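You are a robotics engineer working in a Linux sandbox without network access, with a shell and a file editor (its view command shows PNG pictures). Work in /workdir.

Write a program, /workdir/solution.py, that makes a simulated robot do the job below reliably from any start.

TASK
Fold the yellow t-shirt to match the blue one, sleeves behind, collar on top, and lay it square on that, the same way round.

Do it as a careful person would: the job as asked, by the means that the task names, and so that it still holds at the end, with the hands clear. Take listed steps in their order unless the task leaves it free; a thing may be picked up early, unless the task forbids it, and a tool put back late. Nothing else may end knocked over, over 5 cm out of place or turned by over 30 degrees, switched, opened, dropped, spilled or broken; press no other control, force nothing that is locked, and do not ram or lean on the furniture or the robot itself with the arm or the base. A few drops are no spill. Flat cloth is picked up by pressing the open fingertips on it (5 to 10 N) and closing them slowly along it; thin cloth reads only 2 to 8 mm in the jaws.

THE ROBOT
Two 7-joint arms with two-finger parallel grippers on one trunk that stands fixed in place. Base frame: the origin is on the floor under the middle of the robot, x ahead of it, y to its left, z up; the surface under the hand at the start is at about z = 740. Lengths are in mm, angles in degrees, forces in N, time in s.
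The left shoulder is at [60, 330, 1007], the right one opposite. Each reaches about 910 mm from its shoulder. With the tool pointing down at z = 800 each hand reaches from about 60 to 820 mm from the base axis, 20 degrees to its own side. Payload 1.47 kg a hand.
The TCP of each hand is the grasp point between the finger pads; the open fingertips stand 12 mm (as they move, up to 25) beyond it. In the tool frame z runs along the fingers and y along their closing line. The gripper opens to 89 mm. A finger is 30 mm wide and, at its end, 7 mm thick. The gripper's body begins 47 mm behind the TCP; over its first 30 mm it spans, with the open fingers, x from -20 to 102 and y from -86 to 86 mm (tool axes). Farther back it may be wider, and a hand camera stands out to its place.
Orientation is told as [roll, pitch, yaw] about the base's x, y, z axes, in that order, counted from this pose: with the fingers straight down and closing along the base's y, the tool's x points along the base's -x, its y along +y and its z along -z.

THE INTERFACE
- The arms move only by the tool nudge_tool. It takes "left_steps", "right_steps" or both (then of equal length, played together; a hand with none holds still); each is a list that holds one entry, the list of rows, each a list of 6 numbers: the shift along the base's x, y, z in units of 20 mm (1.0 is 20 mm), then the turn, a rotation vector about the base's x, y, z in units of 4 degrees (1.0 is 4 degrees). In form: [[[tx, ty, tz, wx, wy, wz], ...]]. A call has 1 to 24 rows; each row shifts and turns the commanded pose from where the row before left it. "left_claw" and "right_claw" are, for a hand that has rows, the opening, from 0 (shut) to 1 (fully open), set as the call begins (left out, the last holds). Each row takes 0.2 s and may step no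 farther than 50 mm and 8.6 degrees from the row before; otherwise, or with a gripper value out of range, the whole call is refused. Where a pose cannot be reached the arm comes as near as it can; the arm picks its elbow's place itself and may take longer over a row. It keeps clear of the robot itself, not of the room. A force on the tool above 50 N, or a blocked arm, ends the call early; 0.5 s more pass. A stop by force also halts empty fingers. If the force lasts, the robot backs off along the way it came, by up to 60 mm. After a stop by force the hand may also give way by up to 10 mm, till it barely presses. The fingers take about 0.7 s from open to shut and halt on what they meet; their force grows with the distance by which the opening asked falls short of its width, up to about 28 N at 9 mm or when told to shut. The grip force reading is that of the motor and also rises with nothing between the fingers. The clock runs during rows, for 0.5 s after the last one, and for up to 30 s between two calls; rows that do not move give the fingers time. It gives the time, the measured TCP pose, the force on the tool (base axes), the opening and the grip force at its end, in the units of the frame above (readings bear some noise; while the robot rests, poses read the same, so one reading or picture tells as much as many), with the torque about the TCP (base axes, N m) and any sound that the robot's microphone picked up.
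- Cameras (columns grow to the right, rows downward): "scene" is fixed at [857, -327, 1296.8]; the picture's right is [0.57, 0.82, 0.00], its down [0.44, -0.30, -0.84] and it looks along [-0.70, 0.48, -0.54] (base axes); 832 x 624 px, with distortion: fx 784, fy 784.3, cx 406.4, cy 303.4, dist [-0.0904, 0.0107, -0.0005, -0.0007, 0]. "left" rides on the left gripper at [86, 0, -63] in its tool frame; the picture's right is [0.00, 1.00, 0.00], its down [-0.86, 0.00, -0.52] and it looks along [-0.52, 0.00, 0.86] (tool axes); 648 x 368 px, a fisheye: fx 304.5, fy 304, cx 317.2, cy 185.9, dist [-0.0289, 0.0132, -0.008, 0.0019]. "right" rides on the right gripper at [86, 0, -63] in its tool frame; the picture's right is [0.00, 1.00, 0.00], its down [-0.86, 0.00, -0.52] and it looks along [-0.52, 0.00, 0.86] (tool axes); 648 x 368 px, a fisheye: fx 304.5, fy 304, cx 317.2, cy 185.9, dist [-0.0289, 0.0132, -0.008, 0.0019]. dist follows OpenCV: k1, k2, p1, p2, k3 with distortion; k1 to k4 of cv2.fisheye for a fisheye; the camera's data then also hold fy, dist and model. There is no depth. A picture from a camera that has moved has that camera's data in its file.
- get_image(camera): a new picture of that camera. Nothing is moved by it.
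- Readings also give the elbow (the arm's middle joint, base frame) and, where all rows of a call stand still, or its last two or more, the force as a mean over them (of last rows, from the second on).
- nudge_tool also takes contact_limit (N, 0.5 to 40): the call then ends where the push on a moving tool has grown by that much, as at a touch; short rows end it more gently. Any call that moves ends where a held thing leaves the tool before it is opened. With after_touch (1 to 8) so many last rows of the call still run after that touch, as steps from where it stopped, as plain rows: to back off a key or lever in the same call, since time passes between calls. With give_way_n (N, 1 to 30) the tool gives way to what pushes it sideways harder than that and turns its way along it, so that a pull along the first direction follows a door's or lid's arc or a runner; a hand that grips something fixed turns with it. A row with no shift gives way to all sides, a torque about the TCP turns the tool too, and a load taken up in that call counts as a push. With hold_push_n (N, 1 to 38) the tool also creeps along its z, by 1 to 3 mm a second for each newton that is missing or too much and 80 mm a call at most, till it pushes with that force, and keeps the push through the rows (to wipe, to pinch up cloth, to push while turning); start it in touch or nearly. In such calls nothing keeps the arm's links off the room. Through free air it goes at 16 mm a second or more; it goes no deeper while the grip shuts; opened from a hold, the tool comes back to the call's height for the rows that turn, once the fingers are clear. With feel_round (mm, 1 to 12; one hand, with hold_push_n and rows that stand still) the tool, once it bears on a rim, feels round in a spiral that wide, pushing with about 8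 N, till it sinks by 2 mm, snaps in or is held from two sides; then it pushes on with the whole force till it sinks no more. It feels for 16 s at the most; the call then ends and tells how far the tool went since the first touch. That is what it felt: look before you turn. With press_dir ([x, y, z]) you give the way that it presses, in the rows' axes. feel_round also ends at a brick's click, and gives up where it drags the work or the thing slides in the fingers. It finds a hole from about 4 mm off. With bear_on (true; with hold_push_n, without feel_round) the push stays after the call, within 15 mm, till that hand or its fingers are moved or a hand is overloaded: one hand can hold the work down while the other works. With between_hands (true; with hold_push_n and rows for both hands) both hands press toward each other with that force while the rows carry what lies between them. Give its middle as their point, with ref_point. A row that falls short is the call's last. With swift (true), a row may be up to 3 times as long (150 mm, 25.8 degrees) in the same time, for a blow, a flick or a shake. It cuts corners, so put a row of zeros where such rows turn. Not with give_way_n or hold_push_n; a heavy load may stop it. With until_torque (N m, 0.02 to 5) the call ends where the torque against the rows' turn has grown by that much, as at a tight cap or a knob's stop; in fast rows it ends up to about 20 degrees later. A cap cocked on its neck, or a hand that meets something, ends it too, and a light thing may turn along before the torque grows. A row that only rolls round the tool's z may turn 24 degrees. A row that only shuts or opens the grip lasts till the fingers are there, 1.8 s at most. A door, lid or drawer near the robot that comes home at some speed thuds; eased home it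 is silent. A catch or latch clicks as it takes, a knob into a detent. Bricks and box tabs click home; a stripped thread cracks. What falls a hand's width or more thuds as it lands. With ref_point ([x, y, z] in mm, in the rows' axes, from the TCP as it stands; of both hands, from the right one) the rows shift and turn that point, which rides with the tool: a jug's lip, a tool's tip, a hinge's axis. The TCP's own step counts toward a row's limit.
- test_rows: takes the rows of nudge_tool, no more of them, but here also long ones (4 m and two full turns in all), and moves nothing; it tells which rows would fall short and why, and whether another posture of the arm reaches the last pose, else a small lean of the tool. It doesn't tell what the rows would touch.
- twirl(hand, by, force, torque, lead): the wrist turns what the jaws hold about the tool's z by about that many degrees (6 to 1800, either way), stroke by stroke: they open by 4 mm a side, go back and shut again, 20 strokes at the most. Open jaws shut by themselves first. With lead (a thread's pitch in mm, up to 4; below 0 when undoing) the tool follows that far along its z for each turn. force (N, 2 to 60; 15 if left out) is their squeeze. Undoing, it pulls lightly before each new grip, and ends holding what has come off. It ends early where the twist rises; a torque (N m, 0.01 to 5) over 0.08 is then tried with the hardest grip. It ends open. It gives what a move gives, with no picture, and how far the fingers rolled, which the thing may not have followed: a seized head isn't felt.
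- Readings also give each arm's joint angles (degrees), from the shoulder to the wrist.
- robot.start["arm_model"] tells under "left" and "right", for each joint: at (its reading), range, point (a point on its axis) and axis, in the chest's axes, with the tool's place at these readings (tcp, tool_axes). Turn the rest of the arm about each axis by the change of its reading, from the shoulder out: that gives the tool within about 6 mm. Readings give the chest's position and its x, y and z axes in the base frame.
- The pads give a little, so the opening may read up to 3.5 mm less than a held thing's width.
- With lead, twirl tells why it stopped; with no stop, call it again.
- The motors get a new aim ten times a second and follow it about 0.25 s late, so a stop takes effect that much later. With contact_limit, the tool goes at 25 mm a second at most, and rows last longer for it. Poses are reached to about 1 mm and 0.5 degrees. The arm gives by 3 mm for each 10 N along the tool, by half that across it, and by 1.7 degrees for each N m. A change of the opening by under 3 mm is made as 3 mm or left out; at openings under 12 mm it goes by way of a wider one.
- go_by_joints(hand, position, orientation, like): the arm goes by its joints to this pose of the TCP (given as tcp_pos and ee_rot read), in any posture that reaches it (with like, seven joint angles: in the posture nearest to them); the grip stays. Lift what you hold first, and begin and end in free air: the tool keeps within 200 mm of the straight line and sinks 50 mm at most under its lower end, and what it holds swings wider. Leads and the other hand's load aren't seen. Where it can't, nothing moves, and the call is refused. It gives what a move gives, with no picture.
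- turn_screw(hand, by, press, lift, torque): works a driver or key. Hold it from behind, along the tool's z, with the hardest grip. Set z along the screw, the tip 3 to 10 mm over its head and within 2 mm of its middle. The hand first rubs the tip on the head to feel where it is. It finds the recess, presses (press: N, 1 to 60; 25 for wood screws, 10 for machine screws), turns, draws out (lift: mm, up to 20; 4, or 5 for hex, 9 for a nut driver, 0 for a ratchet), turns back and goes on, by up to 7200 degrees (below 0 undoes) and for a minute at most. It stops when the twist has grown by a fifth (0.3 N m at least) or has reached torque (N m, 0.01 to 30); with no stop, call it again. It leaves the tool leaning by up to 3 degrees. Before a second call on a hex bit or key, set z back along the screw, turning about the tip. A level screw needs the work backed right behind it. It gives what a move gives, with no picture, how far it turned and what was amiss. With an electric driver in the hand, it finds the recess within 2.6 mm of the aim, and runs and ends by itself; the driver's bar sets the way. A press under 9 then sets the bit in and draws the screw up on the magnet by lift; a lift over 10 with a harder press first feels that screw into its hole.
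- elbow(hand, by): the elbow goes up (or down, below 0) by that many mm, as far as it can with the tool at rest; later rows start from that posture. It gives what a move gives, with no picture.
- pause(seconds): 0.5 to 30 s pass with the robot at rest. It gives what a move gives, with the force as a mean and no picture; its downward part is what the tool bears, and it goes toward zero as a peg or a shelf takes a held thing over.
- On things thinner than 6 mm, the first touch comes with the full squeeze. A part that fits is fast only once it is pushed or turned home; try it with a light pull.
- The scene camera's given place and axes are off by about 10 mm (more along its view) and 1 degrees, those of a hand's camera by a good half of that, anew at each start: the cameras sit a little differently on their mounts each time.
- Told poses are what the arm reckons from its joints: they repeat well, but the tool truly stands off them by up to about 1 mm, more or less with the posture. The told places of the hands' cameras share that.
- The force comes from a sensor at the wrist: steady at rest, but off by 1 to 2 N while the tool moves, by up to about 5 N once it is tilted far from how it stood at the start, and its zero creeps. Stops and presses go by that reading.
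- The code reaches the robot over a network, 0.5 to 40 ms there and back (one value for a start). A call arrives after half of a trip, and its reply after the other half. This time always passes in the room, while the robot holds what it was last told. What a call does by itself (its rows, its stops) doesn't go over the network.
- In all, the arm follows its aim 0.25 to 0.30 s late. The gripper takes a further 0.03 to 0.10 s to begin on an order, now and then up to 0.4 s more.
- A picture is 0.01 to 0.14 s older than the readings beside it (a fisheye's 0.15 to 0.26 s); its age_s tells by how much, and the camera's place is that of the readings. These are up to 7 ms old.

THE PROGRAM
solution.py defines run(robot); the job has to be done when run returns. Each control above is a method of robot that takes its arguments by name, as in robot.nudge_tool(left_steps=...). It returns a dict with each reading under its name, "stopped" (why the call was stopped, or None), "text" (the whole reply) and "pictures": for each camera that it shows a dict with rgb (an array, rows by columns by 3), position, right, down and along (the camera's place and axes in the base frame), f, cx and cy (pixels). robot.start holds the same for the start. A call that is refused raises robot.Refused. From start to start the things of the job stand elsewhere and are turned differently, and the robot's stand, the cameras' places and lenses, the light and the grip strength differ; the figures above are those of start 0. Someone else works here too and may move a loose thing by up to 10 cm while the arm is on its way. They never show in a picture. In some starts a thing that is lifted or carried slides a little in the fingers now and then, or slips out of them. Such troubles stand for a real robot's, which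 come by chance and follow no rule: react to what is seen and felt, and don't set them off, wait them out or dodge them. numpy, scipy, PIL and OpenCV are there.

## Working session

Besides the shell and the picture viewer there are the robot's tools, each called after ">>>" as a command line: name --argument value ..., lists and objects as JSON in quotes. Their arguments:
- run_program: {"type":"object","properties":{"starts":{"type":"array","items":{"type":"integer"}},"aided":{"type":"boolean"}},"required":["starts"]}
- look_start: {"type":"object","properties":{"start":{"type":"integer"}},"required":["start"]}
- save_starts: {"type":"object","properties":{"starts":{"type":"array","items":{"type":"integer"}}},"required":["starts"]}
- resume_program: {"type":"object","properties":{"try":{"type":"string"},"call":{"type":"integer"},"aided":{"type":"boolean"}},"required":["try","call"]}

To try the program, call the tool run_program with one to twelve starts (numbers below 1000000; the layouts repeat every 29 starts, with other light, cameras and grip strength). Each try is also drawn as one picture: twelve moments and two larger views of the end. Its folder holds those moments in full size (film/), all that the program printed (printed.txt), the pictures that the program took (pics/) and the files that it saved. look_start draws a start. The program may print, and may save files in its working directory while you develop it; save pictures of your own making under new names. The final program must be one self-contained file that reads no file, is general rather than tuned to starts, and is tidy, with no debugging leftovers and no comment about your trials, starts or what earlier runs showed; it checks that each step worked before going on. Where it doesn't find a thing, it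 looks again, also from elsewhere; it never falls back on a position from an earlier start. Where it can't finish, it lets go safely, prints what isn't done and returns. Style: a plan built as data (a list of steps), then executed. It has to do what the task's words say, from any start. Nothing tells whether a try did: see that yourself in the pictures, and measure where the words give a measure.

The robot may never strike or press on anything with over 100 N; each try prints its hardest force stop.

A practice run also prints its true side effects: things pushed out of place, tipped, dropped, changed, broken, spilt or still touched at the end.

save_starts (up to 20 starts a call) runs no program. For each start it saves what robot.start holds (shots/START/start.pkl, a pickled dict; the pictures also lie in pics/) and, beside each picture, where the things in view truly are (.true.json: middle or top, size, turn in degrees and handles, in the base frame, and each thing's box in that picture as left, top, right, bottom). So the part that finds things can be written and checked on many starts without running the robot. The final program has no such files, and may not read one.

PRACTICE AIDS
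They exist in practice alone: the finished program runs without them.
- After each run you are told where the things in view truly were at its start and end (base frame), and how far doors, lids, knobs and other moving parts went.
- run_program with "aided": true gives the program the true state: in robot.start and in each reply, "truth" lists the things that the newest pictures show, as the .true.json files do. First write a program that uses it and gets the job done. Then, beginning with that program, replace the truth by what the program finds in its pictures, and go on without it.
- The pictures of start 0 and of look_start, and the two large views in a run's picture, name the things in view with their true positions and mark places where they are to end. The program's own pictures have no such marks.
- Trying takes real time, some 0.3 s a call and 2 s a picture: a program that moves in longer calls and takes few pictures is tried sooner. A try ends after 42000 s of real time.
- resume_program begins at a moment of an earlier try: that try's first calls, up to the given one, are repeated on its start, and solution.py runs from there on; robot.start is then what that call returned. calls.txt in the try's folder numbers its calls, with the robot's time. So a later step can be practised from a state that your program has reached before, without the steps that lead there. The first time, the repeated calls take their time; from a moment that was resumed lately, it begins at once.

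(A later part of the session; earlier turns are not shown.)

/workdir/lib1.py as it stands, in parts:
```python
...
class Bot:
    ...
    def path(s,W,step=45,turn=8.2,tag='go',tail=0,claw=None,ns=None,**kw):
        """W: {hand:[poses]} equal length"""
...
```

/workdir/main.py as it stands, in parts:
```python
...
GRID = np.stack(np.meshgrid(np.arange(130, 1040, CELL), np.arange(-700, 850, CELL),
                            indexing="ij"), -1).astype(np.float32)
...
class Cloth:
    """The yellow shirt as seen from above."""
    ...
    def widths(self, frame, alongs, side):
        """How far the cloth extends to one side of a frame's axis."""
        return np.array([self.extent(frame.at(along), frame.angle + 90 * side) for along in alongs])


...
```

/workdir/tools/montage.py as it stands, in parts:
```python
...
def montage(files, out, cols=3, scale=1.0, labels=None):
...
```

View /workdir/view/s.jpg

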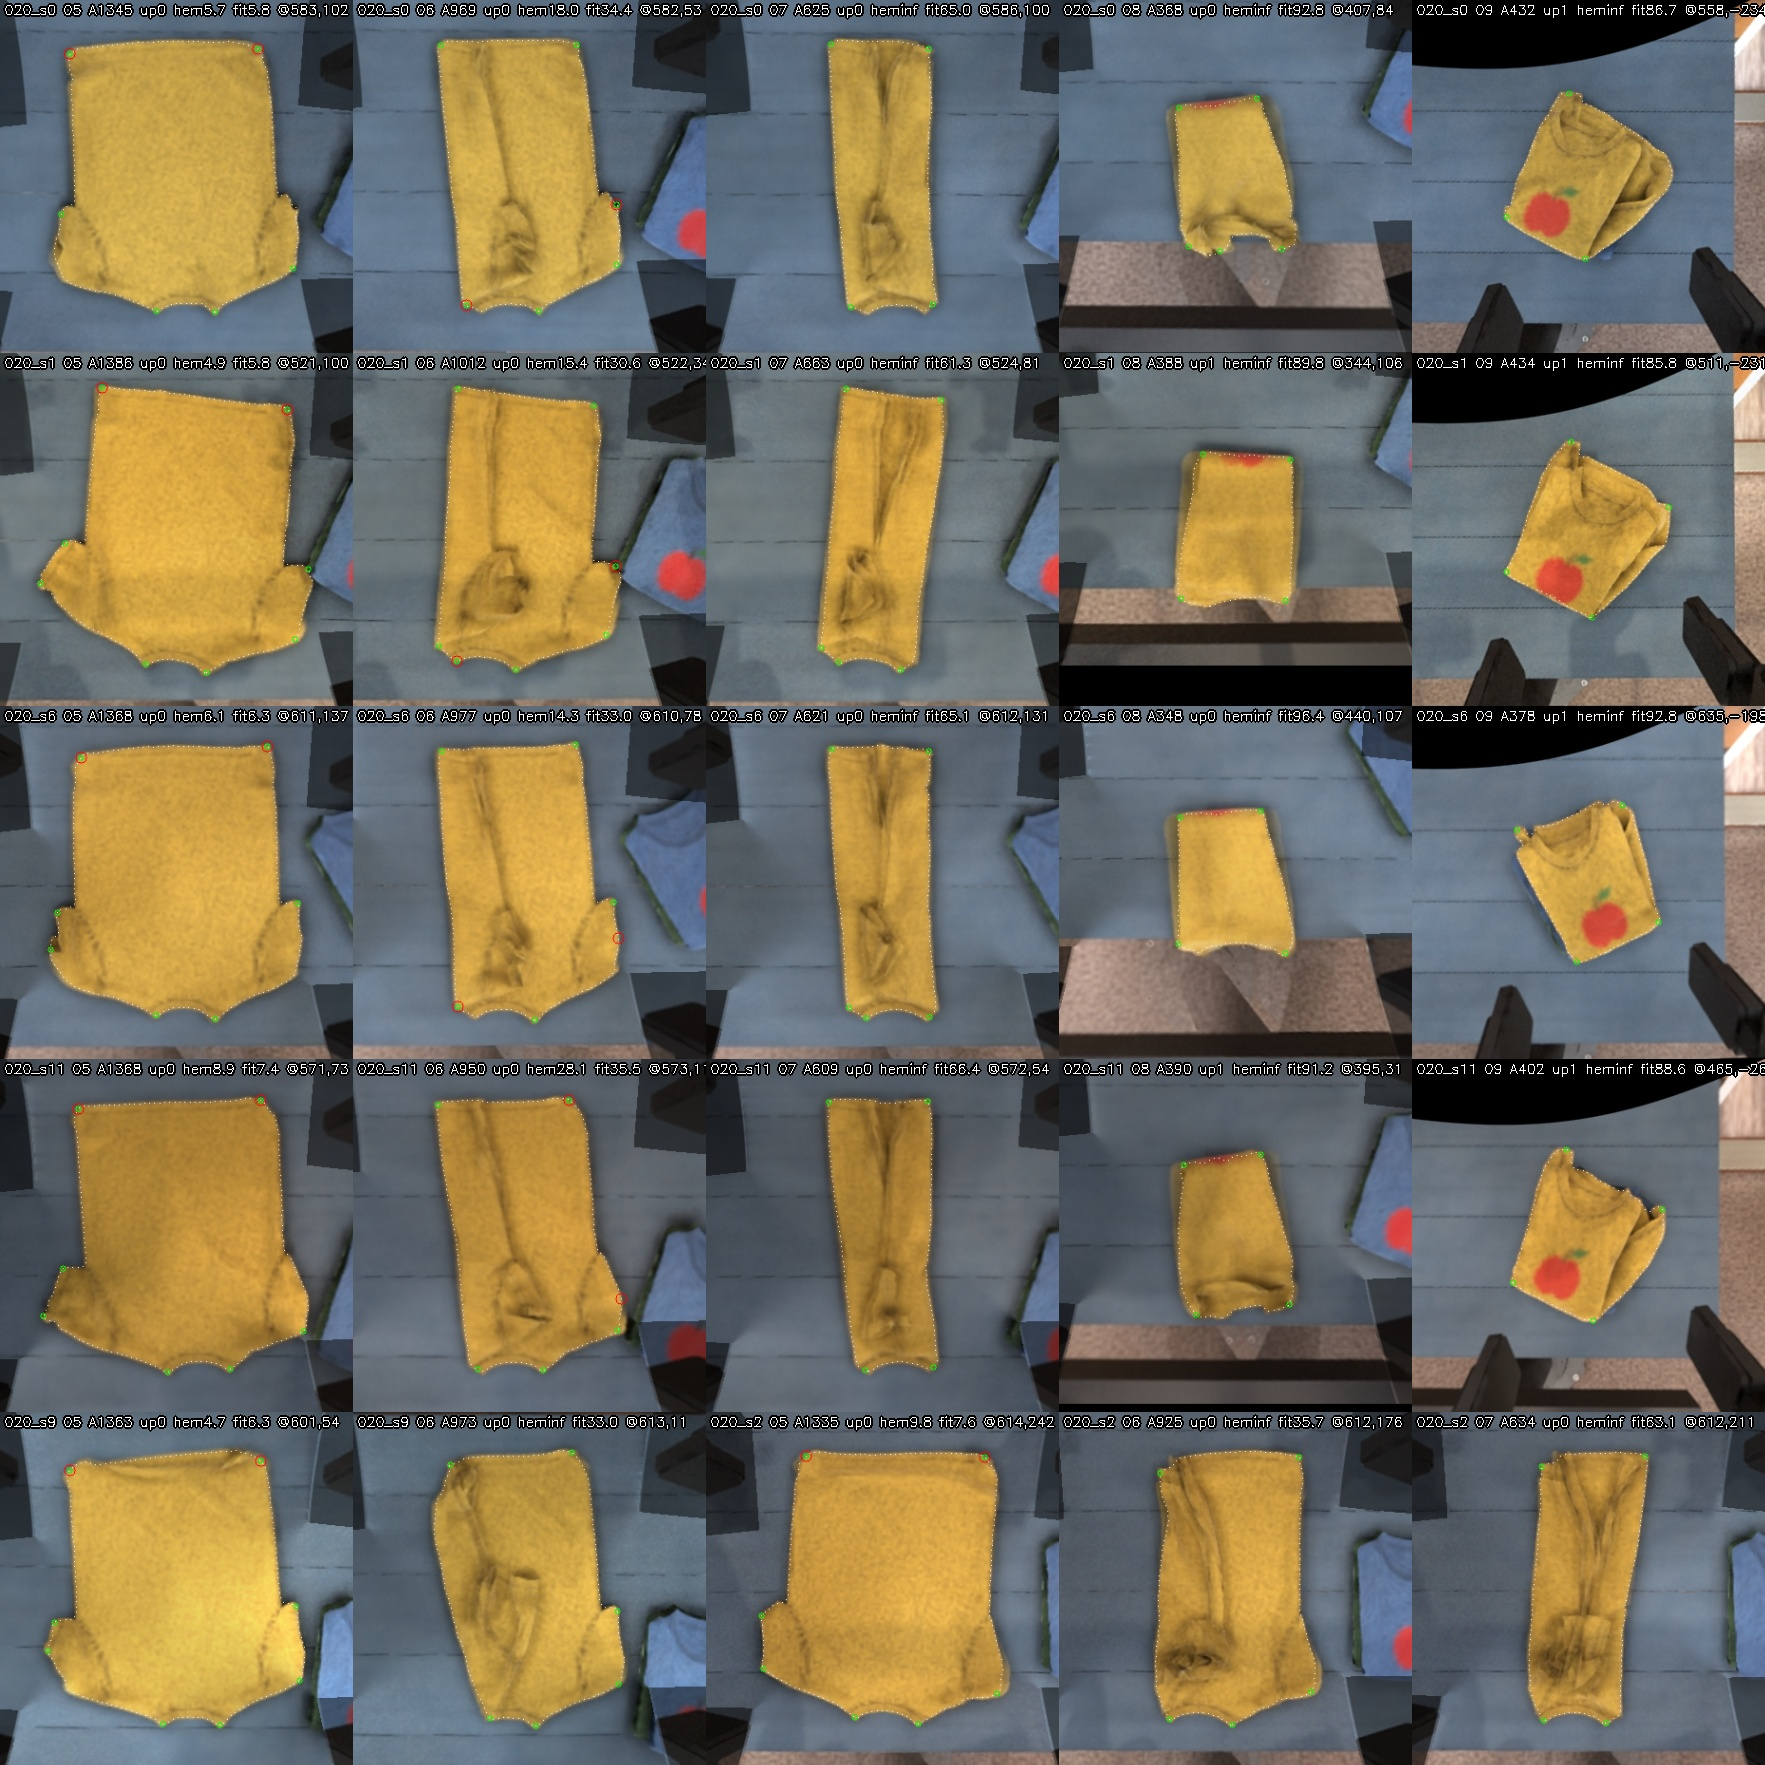

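```bash
cd /workdir && cat > /tmp/t3.py <<'E'
import sys,glob,pickle; sys.path[:0]=['/workdir','/workdir/tools']
from main import *; from montage import montage
def load(f):
    d=pickle.load(open(f,'rb')); return Cloth(d['outline'],np.zeros(GRID.shape[:2],bool))
for s in (0,1,6,11,2):
    d=f'runs/020_start{s}/'; a=sorted(glob.glob(d+'a?.state'))[-1]
    for st,nx,side in ((a,d+'b.state',1),(d+'b.state',d+'c.state',-1)):
        A=pickle.load(open(st,'rb')); B=pickle.load(open(nx,'rb')); f=A['shirt']
        starts=A['cloth'].widths(f,[120,393],side)-13; ends=2*np.array([84,88])-np.array([(starts[0]+212)/2,starts[1]])
        print(s,side,'start',starts,'mid',(starts+ends)/2,'got',B['cloth'].widths(f,[60,120,200,280,380],side),'other',A['cloth'].widths(f,[220,300,380],-side),B['cloth'].widths(f,[220,300,380],-side))
ims=[]
for s in (0,1,6,11):
    fs=sorted(glob.glob(f'runs/020_start{s}/pics/*.png')); ims+=[cv2.imread(fs[-4])[:,100:560],cv2.imread(fs[-5])[:,100:560],cv2.imread(fs[-1])[:,100:560]]
montage(ims,'view/s.jpg',3,1,['']*12)
E
python3 /tmp/t3.py; grep -h -e '== saved' -B1 -B3 runs/020_start0/log.txt | grep -c . ; grep -v -e 'rest' -e ' pic ' -e survey runs/020_start0/log.txt | sed 's/ J[-0-9,]*//g' | cut -c1-150 | tail -42; tail -6 runs/020_start9/log.txt | cut -c1-170;  tail -6 runs/020_start2/log.txt | cut -c1-170
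```

```text
0 1 start [183. 143.] mid [76.75 88.  ] got [68. 68. 74. 76. 79.] other [156. 158. 151.] [155. 151. 144.]
0 -1 start [168. 122.] mid [73. 88.] got [67. 66. 69. 74. 81.] other [79. 83. 86.] [76. 76. 75.]
1 1 start [209. 142.] mid [83.25 88.  ] got [77. 77. 80. 80. 83.] other [157. 156. 157.] [153. 152. 151.]
1 -1 start [181. 131.] mid [76.25 88.  ] got [71. 70. 76. 80. 82.] other [82. 84. 87.] [80. 79. 81.]
6 1 start [191. 143.] mid [78.75 88.  ] got [65. 65. 72. 77. 78.] other [159. 159. 159.] [156. 153. 148.]
6 -1 start [175. 127.] mid [74.75 88.  ] got [71. 67. 69. 73. 75.] other [81. 84. 86.] [77. 80. 81.]
11 1 start [212. 145.] mid [84. 88.] got [65. 67. 68. 75. 80.] other [156. 159. 160.] [151. 153. 151.]
11 -1 start [162. 128.] mid [71.5 88. ] got [70. 65. 73. 81. 90.] other [75. 82. 87.] [67. 72. 73.]
2 1 start [183. 142.] mid [76.75 88.  ] got [64. 66. 67. 63. 75.] other [156. 157. 158.] [155. 151. 151.]
2 -1 start [152. 125.] mid [69. 88.] got [63. 64. 67. 79. 88.] other [81. 72. 87.] [81. 77. 78.]
29
#92 [1713 199.1] fold_side/release | 757 150 755 2 17 33 F2 w26.4 | 488 67 754 4 -2 35 F1 w26.4 
#93 [1735 201.0] fold_side/release/move | 746 133 891 2 18 33 F-0 w26.4 | 489 47 893 4 -2 35 F0 w26.4 
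   seen06 area 969 up False hem 18.0 fit 34.4 [805.  27.] 174
   NOTE folded frame=[366.0, 84.0]@3.4 left=[72, 75, 74, 75, 78, 80, 81, 82, 84, 86, 86, 88] right=[108, 174, 180, 181, 171, 149, 147, 146, 145, 142, 
== saved b after call 100
#101 [1755 219.6] fold_side/take/hover/move | 770 -15 866 2 24 0 F-0 w30.8 | 496 -77 860 3 0 0 F0 w30.8 
#102 [1762 220.8] fold_side/take/pinch/move | 772 -14 760 2 23 0 F0 w30.8 | 496 -77 752 3 0 0 F1 w30.8 
#103 [1781 221.9] fold_side/take/pinch | 771 -14 748 2 23 0 F0 w30.8 | 497 -76 746 3 0 0 F3 w30.8 
#104 [1801 223.0] fold_side/take/pinch | 773 -15 747 2 22 0 F6 w31.2 | 497 -76 745 4 0 0 F6 w31.2 
#105 [1918 228.8] fold_side/take/pinch | 773 -14 747 2 23 0 F7 w4.0 | 497 -74 745 3 0 0 F7 w4.4 
#106 [1991 232.3] fold_side/move | 759 54 752 4 1 -48 F1 w4.0 | 483 111 756 2 -8 -11 F1 w4.4 
#107 [2009 233.3] fold_side/release | 760 54 753 4 1 -48 F3 w26.8 | 483 111 756 2 -8 -11 F1 w26.4 
#108 [2032 235.1] fold_side/release/move | 758 80 885 4 1 -48 F0 w26.8 | 488 118 900 2 -7 -10 F0 w26.4 
   seen07 area 625 up False hem inf fit 65.0 [394.  12.] 26
   NOTE folded frame=[370.0, 82.0]@4.0 left=[73, 74, 74, 75, 77, 77, 76, 76, 76, 75, 74, 73] right=[66, 65, 65, 66, 68, 67, 71, 74, 80, 82, 83, 81] co
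== saved c after call 115
#116 [2052 256.5] fold_hem/take/hover/move | 777 168 866 -41 19 -17 F-0 w33.5 | 785 44 868 48 20 22 F1 w34.0 
#117 [2062 257.8] fold_hem/take/pinch/move | 777 168 757 -41 19 -17 F0 w33.5 | 786 43 759 49 20 22 F1 w34.0 
#118 [2081 258.9] fold_hem/take/pinch | 778 167 750 -41 19 -17 F1 w33.5 | 786 44 753 49 20 22 F4 w34.4 
#119 [2100 260.1] fold_hem/take/pinch | 778 167 749 -41 19 -17 F6 w33.5 | 787 44 753 49 20 22 F5 w34.4 
#120 [2127 261.4] fold_hem/take/pinch | 778 166 749 -41 19 -17 F6 w3.2 | 787 45 752 49 20 23 F7 w2.4 
#121 [2213 266.0] fold_hem/move | 303 140 755 -130 -19 -22 F1 w3.2 | 310 7 756 139 -22 19 F1 w2.4 
#122 [2227 266.9] fold_hem/release | 302 140 755 -130 -19 -22 F0 w26.0 | 310 7 756 139 -22 19 F1 w26.4 
#123 [2250 268.6] fold_hem/release/move | 313 153 896 -130 -19 -23 F-0 w26.0 | 323 -5 897 138 -22 19 F0 w26.4 
   seen08 area 368 up False hem inf fit 92.8 [276. 272.] -60
   NOTE packet frame=[407.0, 87.0]@3.5 size=[243, 173] local=[38, 2] fold=[115, 156, 154] hem=[-84, -55, -79]
== saved d after call 130
#131 [2271 288.1] stack/find_pile/look_down/photograph/move | 520 560 1000 27 0 0 F-0 w88.8 | 467 -252 1020 10 30 6 F1 w88.8 
#135 [2279 295.7] stack/take/hover/move | 499 148 868 -86 3 -35 F0 w34.0 | 507 34 869 94 -3 35 F0 w33.5 
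#136 [2291 297.0] stack/take/pinch/move | 500 148 760 -86 2 -35 F1 w34.0 | 507 35 761 94 -3 35 F0 w33.5 
#137 [2310 298.2] stack/take/pinch | 500 148 757 -86 2 -35 F3 w34.0 | 507 35 752 94 -3 35 F1 w33.5 
#138 [2333 299.3] stack/take/pinch | 500 148 755 -86 2 -35 F6 w34.0 | 507 35 749 94 -3 35 F8 w34.0 
#139 [2371 301.2] stack/take/pinch | 502 148 755 -86 3 -35 F8 w6.0 | 507 34 749 94 -3 35 F6 w2.0 
#140 [2417 304.0] stack/move | 427 148 1037 -86 2 -35 F-1 w5.2 | 438 24 1037 94 -2 35 F0 w2.0 
#141 [2482 307.7] stack/move | 699 -242 998 -116 17 -51 F-0 w4.4 | 643 -352 998 63 16 31 F0 w2.0 
#142 [2564 311.9] stack/move | 489 -136 809 -117 6 -42 F0 w4.4 | 433 -247 808 65 12 24 F0 w2.0 
#143 [2579 312.8] stack | 489 -136 809 -117 6 -42 F0 w26.4 | 433 -247 808 65 12 24 F0 w27.2 
#144 [2595 314.9] stack/move | 452 -117 900 -117 -6 -37 F-0 w26.4 | 397 -229 900 62 11 26 F0 w27.2 
#147 [2603 323.8] is_stacked/look_down/photograph/move | 521 559 1000 26 0 0 F0 w26.4 | 466 -252 1020 10 30 6 F0 w88.8 
   seen09 area 432 up True hem inf fit 86.7 [ 544. -436.] 80
   NOTE stacked local=[-8, 5] turn=-5 size=[229, 214] up=1 pile=[219, 178]
#151 [2612 332.1] photograph/move | 591 -21 900 -99 -14 -68 F0 w88.8 | 520 -560 1000 -27 0 0 F1 w88.8 
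#104 [1935 231.3] fold_side/take/hover/move | 536 -125 872 85 20 -22 F-0 w31.2 J28,24,15,136 | 809 -62 868 154 24 0 F0 w31.5 J11,59,24,-118 
#105 [1942 232.7] fold_side/take/pinch/move | 537 -124 764 92 16 -25 F-0 w31.2 J25,38,18,136 | 809 -63 760 155 24 -3 F1 w31.5 J13,68,19,-113 
#106 [1958 233.9] fold_side/take/pinch | 538 -124 757 92 16 -25 F4 w31.2 J25,38,17,136 | 809 -63 751 155 24 -3 F1 w31.5 J13,68,19,-113 
#107 [1976 235.1] fold_side/take/pinch | 537 -124 757 92 16 -25 F6 w31.5 J25,39,17,136 | 809 -63 750 155 25 -3 F6 w31.5 J14,69,19,-112 
#108 [2086 240.8] fold_side/take/pinch | 538 -124 753 92 17 -25 F7 w0.8 J26,39,16,136 | 810 -63 748 155 25 -3 F7 w1.5 J14,69,19,-112 
MISHAP the left hand has no hold of the cloth
#116 [2137 263.4] fold_hem/take/hover/move | 800 267 866 -48 16 -18 F0 w33.5 J-12,48,19,-53 | 791 137 878 56 39 26 F0 w34.1 J27,61,9,-14 
#117 [2155 265.4] fold_hem/take/pinch/move | 800 267 758 -49 16 -19 F0 w33.5 J-12,57,19,-56 | 791 139 771 56 40 26 F0 w34.1 J28,74,6,-14 
#118 [2174 266.5] fold_hem/take/pinch | 800 267 751 -49 16 -19 F3 w33.5 J-12,58,19,-57 | 791 139 762 56 40 26 F0 w34.1 J28,75,6,-14 
#119 [2194 267.7] fold_hem/take/pinch | 801 266 750 -49 16 -19 F7 w33.5 J-12,58,19,-57 | 792 140 759 56 40 26 F4 w34.1 J28,76,6,-14 
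#120 [2233 269.9] fold_hem/take/pinch | 801 265 750 -49 17 -19 F7 w2.0 J-12,58,20,-57 | 792 139 754 56 40 26 F6 w0.0 J29,77,6,-14 
MISHAP the right hand has no hold of the cloth
```

View /workdir/view/s.jpg

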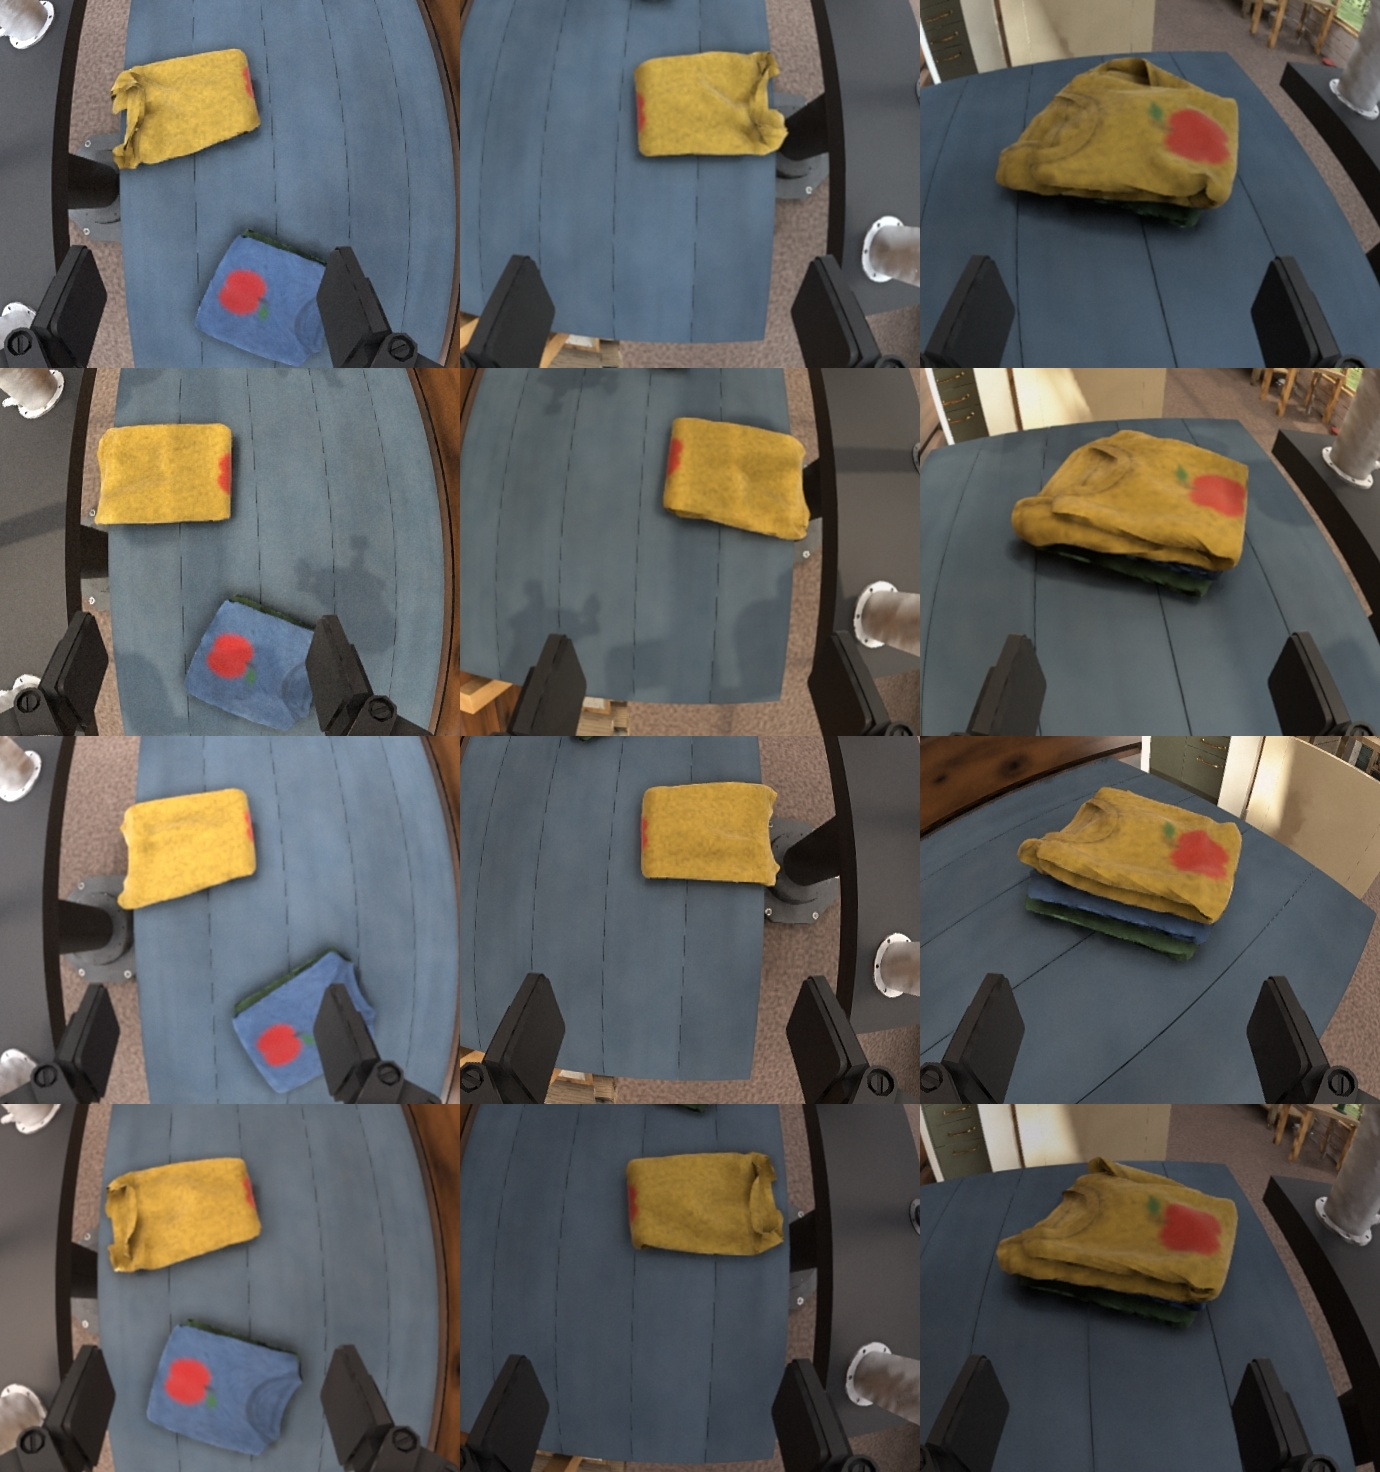

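```bash
cd /workdir && for s in 0 1 6 11 9 2; do echo == $s; grep -h '^table' runs/020_start$s/log.txt | cut -c1-120; grep -h -e 'lay_by_hem/hang' -e 'lay_by_hem/move' -e MISHAP runs/020_start$s/log.txt | sed 's/ J[-0-9,]*//g;s/stopped in.*/STOP/' | cut -c1-150 | tail -4; done; python3 tools/seen.py view/s.jpg 6 0.8 runs/020_start0:2:4 runs/020_start1:2:4 runs/020_start6:2:4 runs/020_start11:2:4 runs/020_start9:2:4 runs/020_start2:2:4
```

```text
== 0
table 301.0 940.0 485.0 pile [ 550. -236.] -26 work Frame(origin=array([340, 120]), angle=0)
#74 [1294 161.5] spread/lay_by_hem/hang/move | 328 257 1184 -46 0 0 F-0 w3.2 | 328 -19 1187 44 0 0 F0 w3.6 
#75 [1317 162.7] spread/lay_by_hem/hang/move | 329 263 1184 -47 0 0 F-1 w3.2 | 327 -25 1187 44 0 0 F0 w3.6 STOP
#76 [1390 166.5] spread/lay_by_hem/move | 759 262 753 -45 0 0 F1 w3.2 | 759 -20 752 45 12 5 F1 w3.6 
== 1
table 248.5 887.5 483.5 pile [ 505. -226.] -26 work Frame(origin=array([280, 140]), angle=-10)
#75 [1454 167.4] spread/lay_by_hem/hang/move | 293 279 1186 -56 0 0 F-0 w2.4 | 244 4 1186 34 1 -1 F-0 w3.1 
#76 [1490 168.7] spread/lay_by_hem/hang/move | 295 287 1186 -56 0 0 F-0 w2.4 | 242 -4 1187 34 0 -1 F-0 w3.1 STOP
#77 [1587 172.5] spread/lay_by_hem/move | 718 210 752 -55 0 0 F1 w2.4 | 667 -75 751 35 0 0 F0 w3.1 
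== 6
table 349.0 988.0 533.0 pile [ 635. -192.] 28 work Frame(origin=array([370, 140]), angle=0)
#75 [1527 170.9] spread/lay_by_hem/hang/move | 359 276 1185 -46 0 0 F-0 w3.6 | 357 2 1185 44 0 -1 F0 w3.6 
#76 [1558 172.2] spread/lay_by_hem/hang/move | 359 283 1185 -47 0 -1 F-0 w3.6 | 357 -5 1186 44 0 0 F-0 w3.6 STOP
#77 [1649 176.1] spread/lay_by_hem/move | 787 281 750 -45 5 0 F-1 w3.6 | 788 -2 750 45 20 9 F0 w3.6 
== 11
table 251.5 889.0 482.0 pile [ 461. -257.] -21 work Frame(origin=array([325,  80]), angle=0)
#74 [1440 160.8] spread/lay_by_hem/hang/move | 314 222 1185 -46 0 0 F-0 w2.6 | 313 -64 1186 44 0 0 F-0 w3.6 
#75 [1470 162.1] spread/lay_by_hem/hang/move | 313 230 1187 -46 0 0 F-0 w2.6 | 312 -73 1188 44 0 0 F-0 w3.6 STOP
#76 [1559 165.9] spread/lay_by_hem/move | 745 229 752 -45 1 0 F1 w2.6 | 743 -68 751 45 5 2 F1 w3.6 
== 9
table 251.5 889.0 482.0 pile [ 462. -253.] -7 work Frame(origin=array([355,  60]), angle=0)
#74 [1316 159.1] spread/lay_by_hem/hang/move | 345 202 1185 -47 0 0 F-0 w3.2 | 342 -84 1186 43 0 0 F-0 w3.2 
#75 [1343 160.4] spread/lay_by_hem/hang/move | 345 209 1185 -47 0 0 F-0 w3.2 | 342 -91 1187 43 0 0 F0 w3.2 STOP
#76 [1434 164.6] spread/lay_by_hem/move | 773 208 750 -45 4 0 F1 w3.2 | 773 -87 750 45 10 3 F0 w3.2 
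MISHAP the left hand has no hold of the cloth
== 2
table 352.0 989.5 633.5 pile [ 582. -102.] 0 work Frame(origin=array([370, 220]), angle=0)
#73 [1351 159.8] spread/lay_by_hem/hang/move | 359 360 1186 -47 0 0 F-0 w2.9 | 357 78 1185 44 0 0 F0 w3.6 
#74 [1376 161.1] spread/lay_by_hem/hang/move | 360 367 1186 -46 0 0 F-0 w2.9 | 356 70 1185 44 0 0 F0 w3.6 STOP
#75 [1461 164.9] spread/lay_by_hem/move | 788 366 752 -45 5 0 F1 w2.9 | 788 75 751 45 28 15 F3 w3.6 
MISHAP the right hand has no hold of the cloth
```

View /workdir/view/s.jpg

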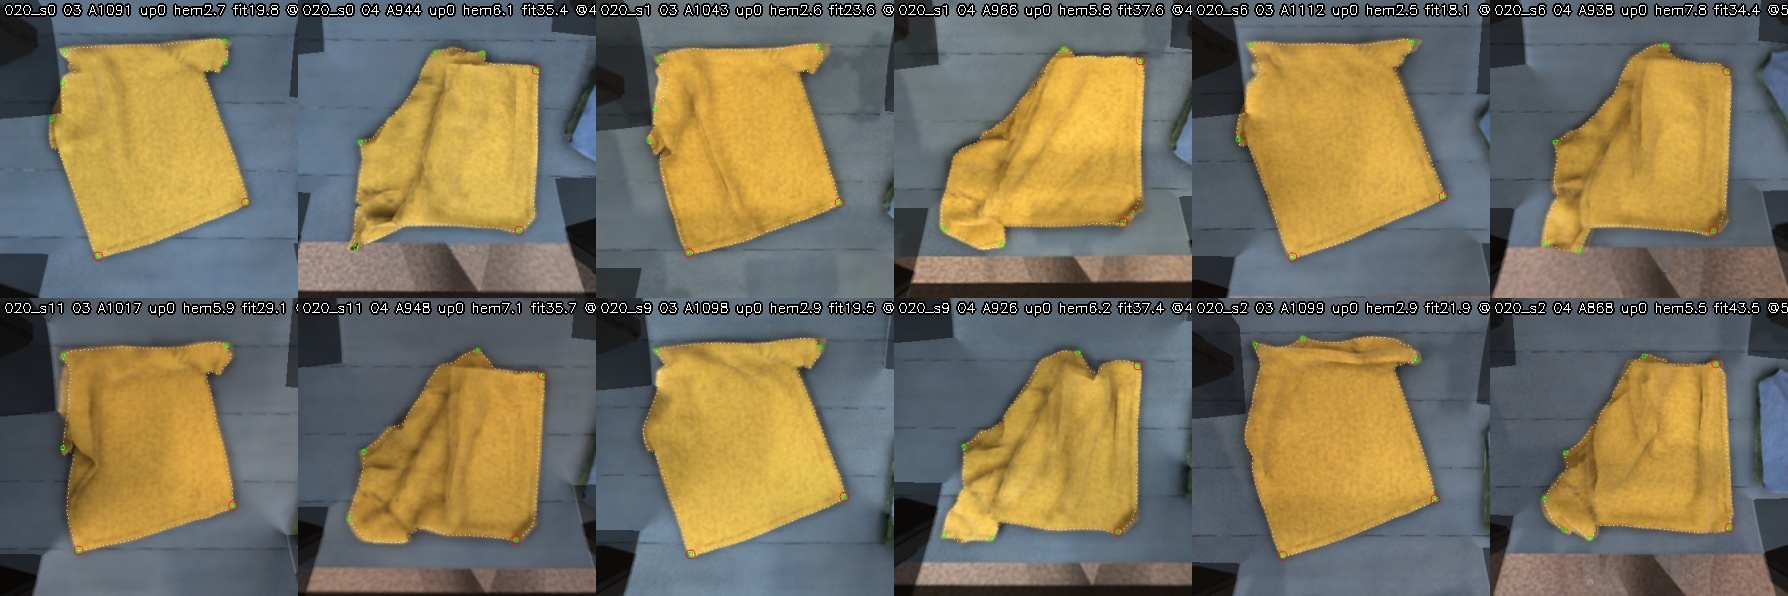

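```bash
cd /workdir
grep ' T ' runs/018_start9/log.txt | tail -3; cat runs/018_start9/printed.txt | tail -5 | cut -c1-400; ls runs/020_start0/film; python3 - <<'E'
import sys,glob; sys.path.insert(0,'tools'); from montage import montage; import cv2
f=sorted(glob.glob('runs/018_start9/pics/*.png')); ims=[cv2.imread(x) for x in f]; ims=[cv2.resize(i,(490,368)) if i.shape[0]>400 else i for i in ims]
montage(ims,'view/s.jpg',3,0.85,[x[-14:] for x in f])
E
```

```text
00_0s.png
01_19s.png
02_42s.png
03_65s.png
04_83s.png
05_106s.png
06_132s.png
07_161s.png
08_194s.png
09_245s.png
10_291s.png
11_332s.png
```

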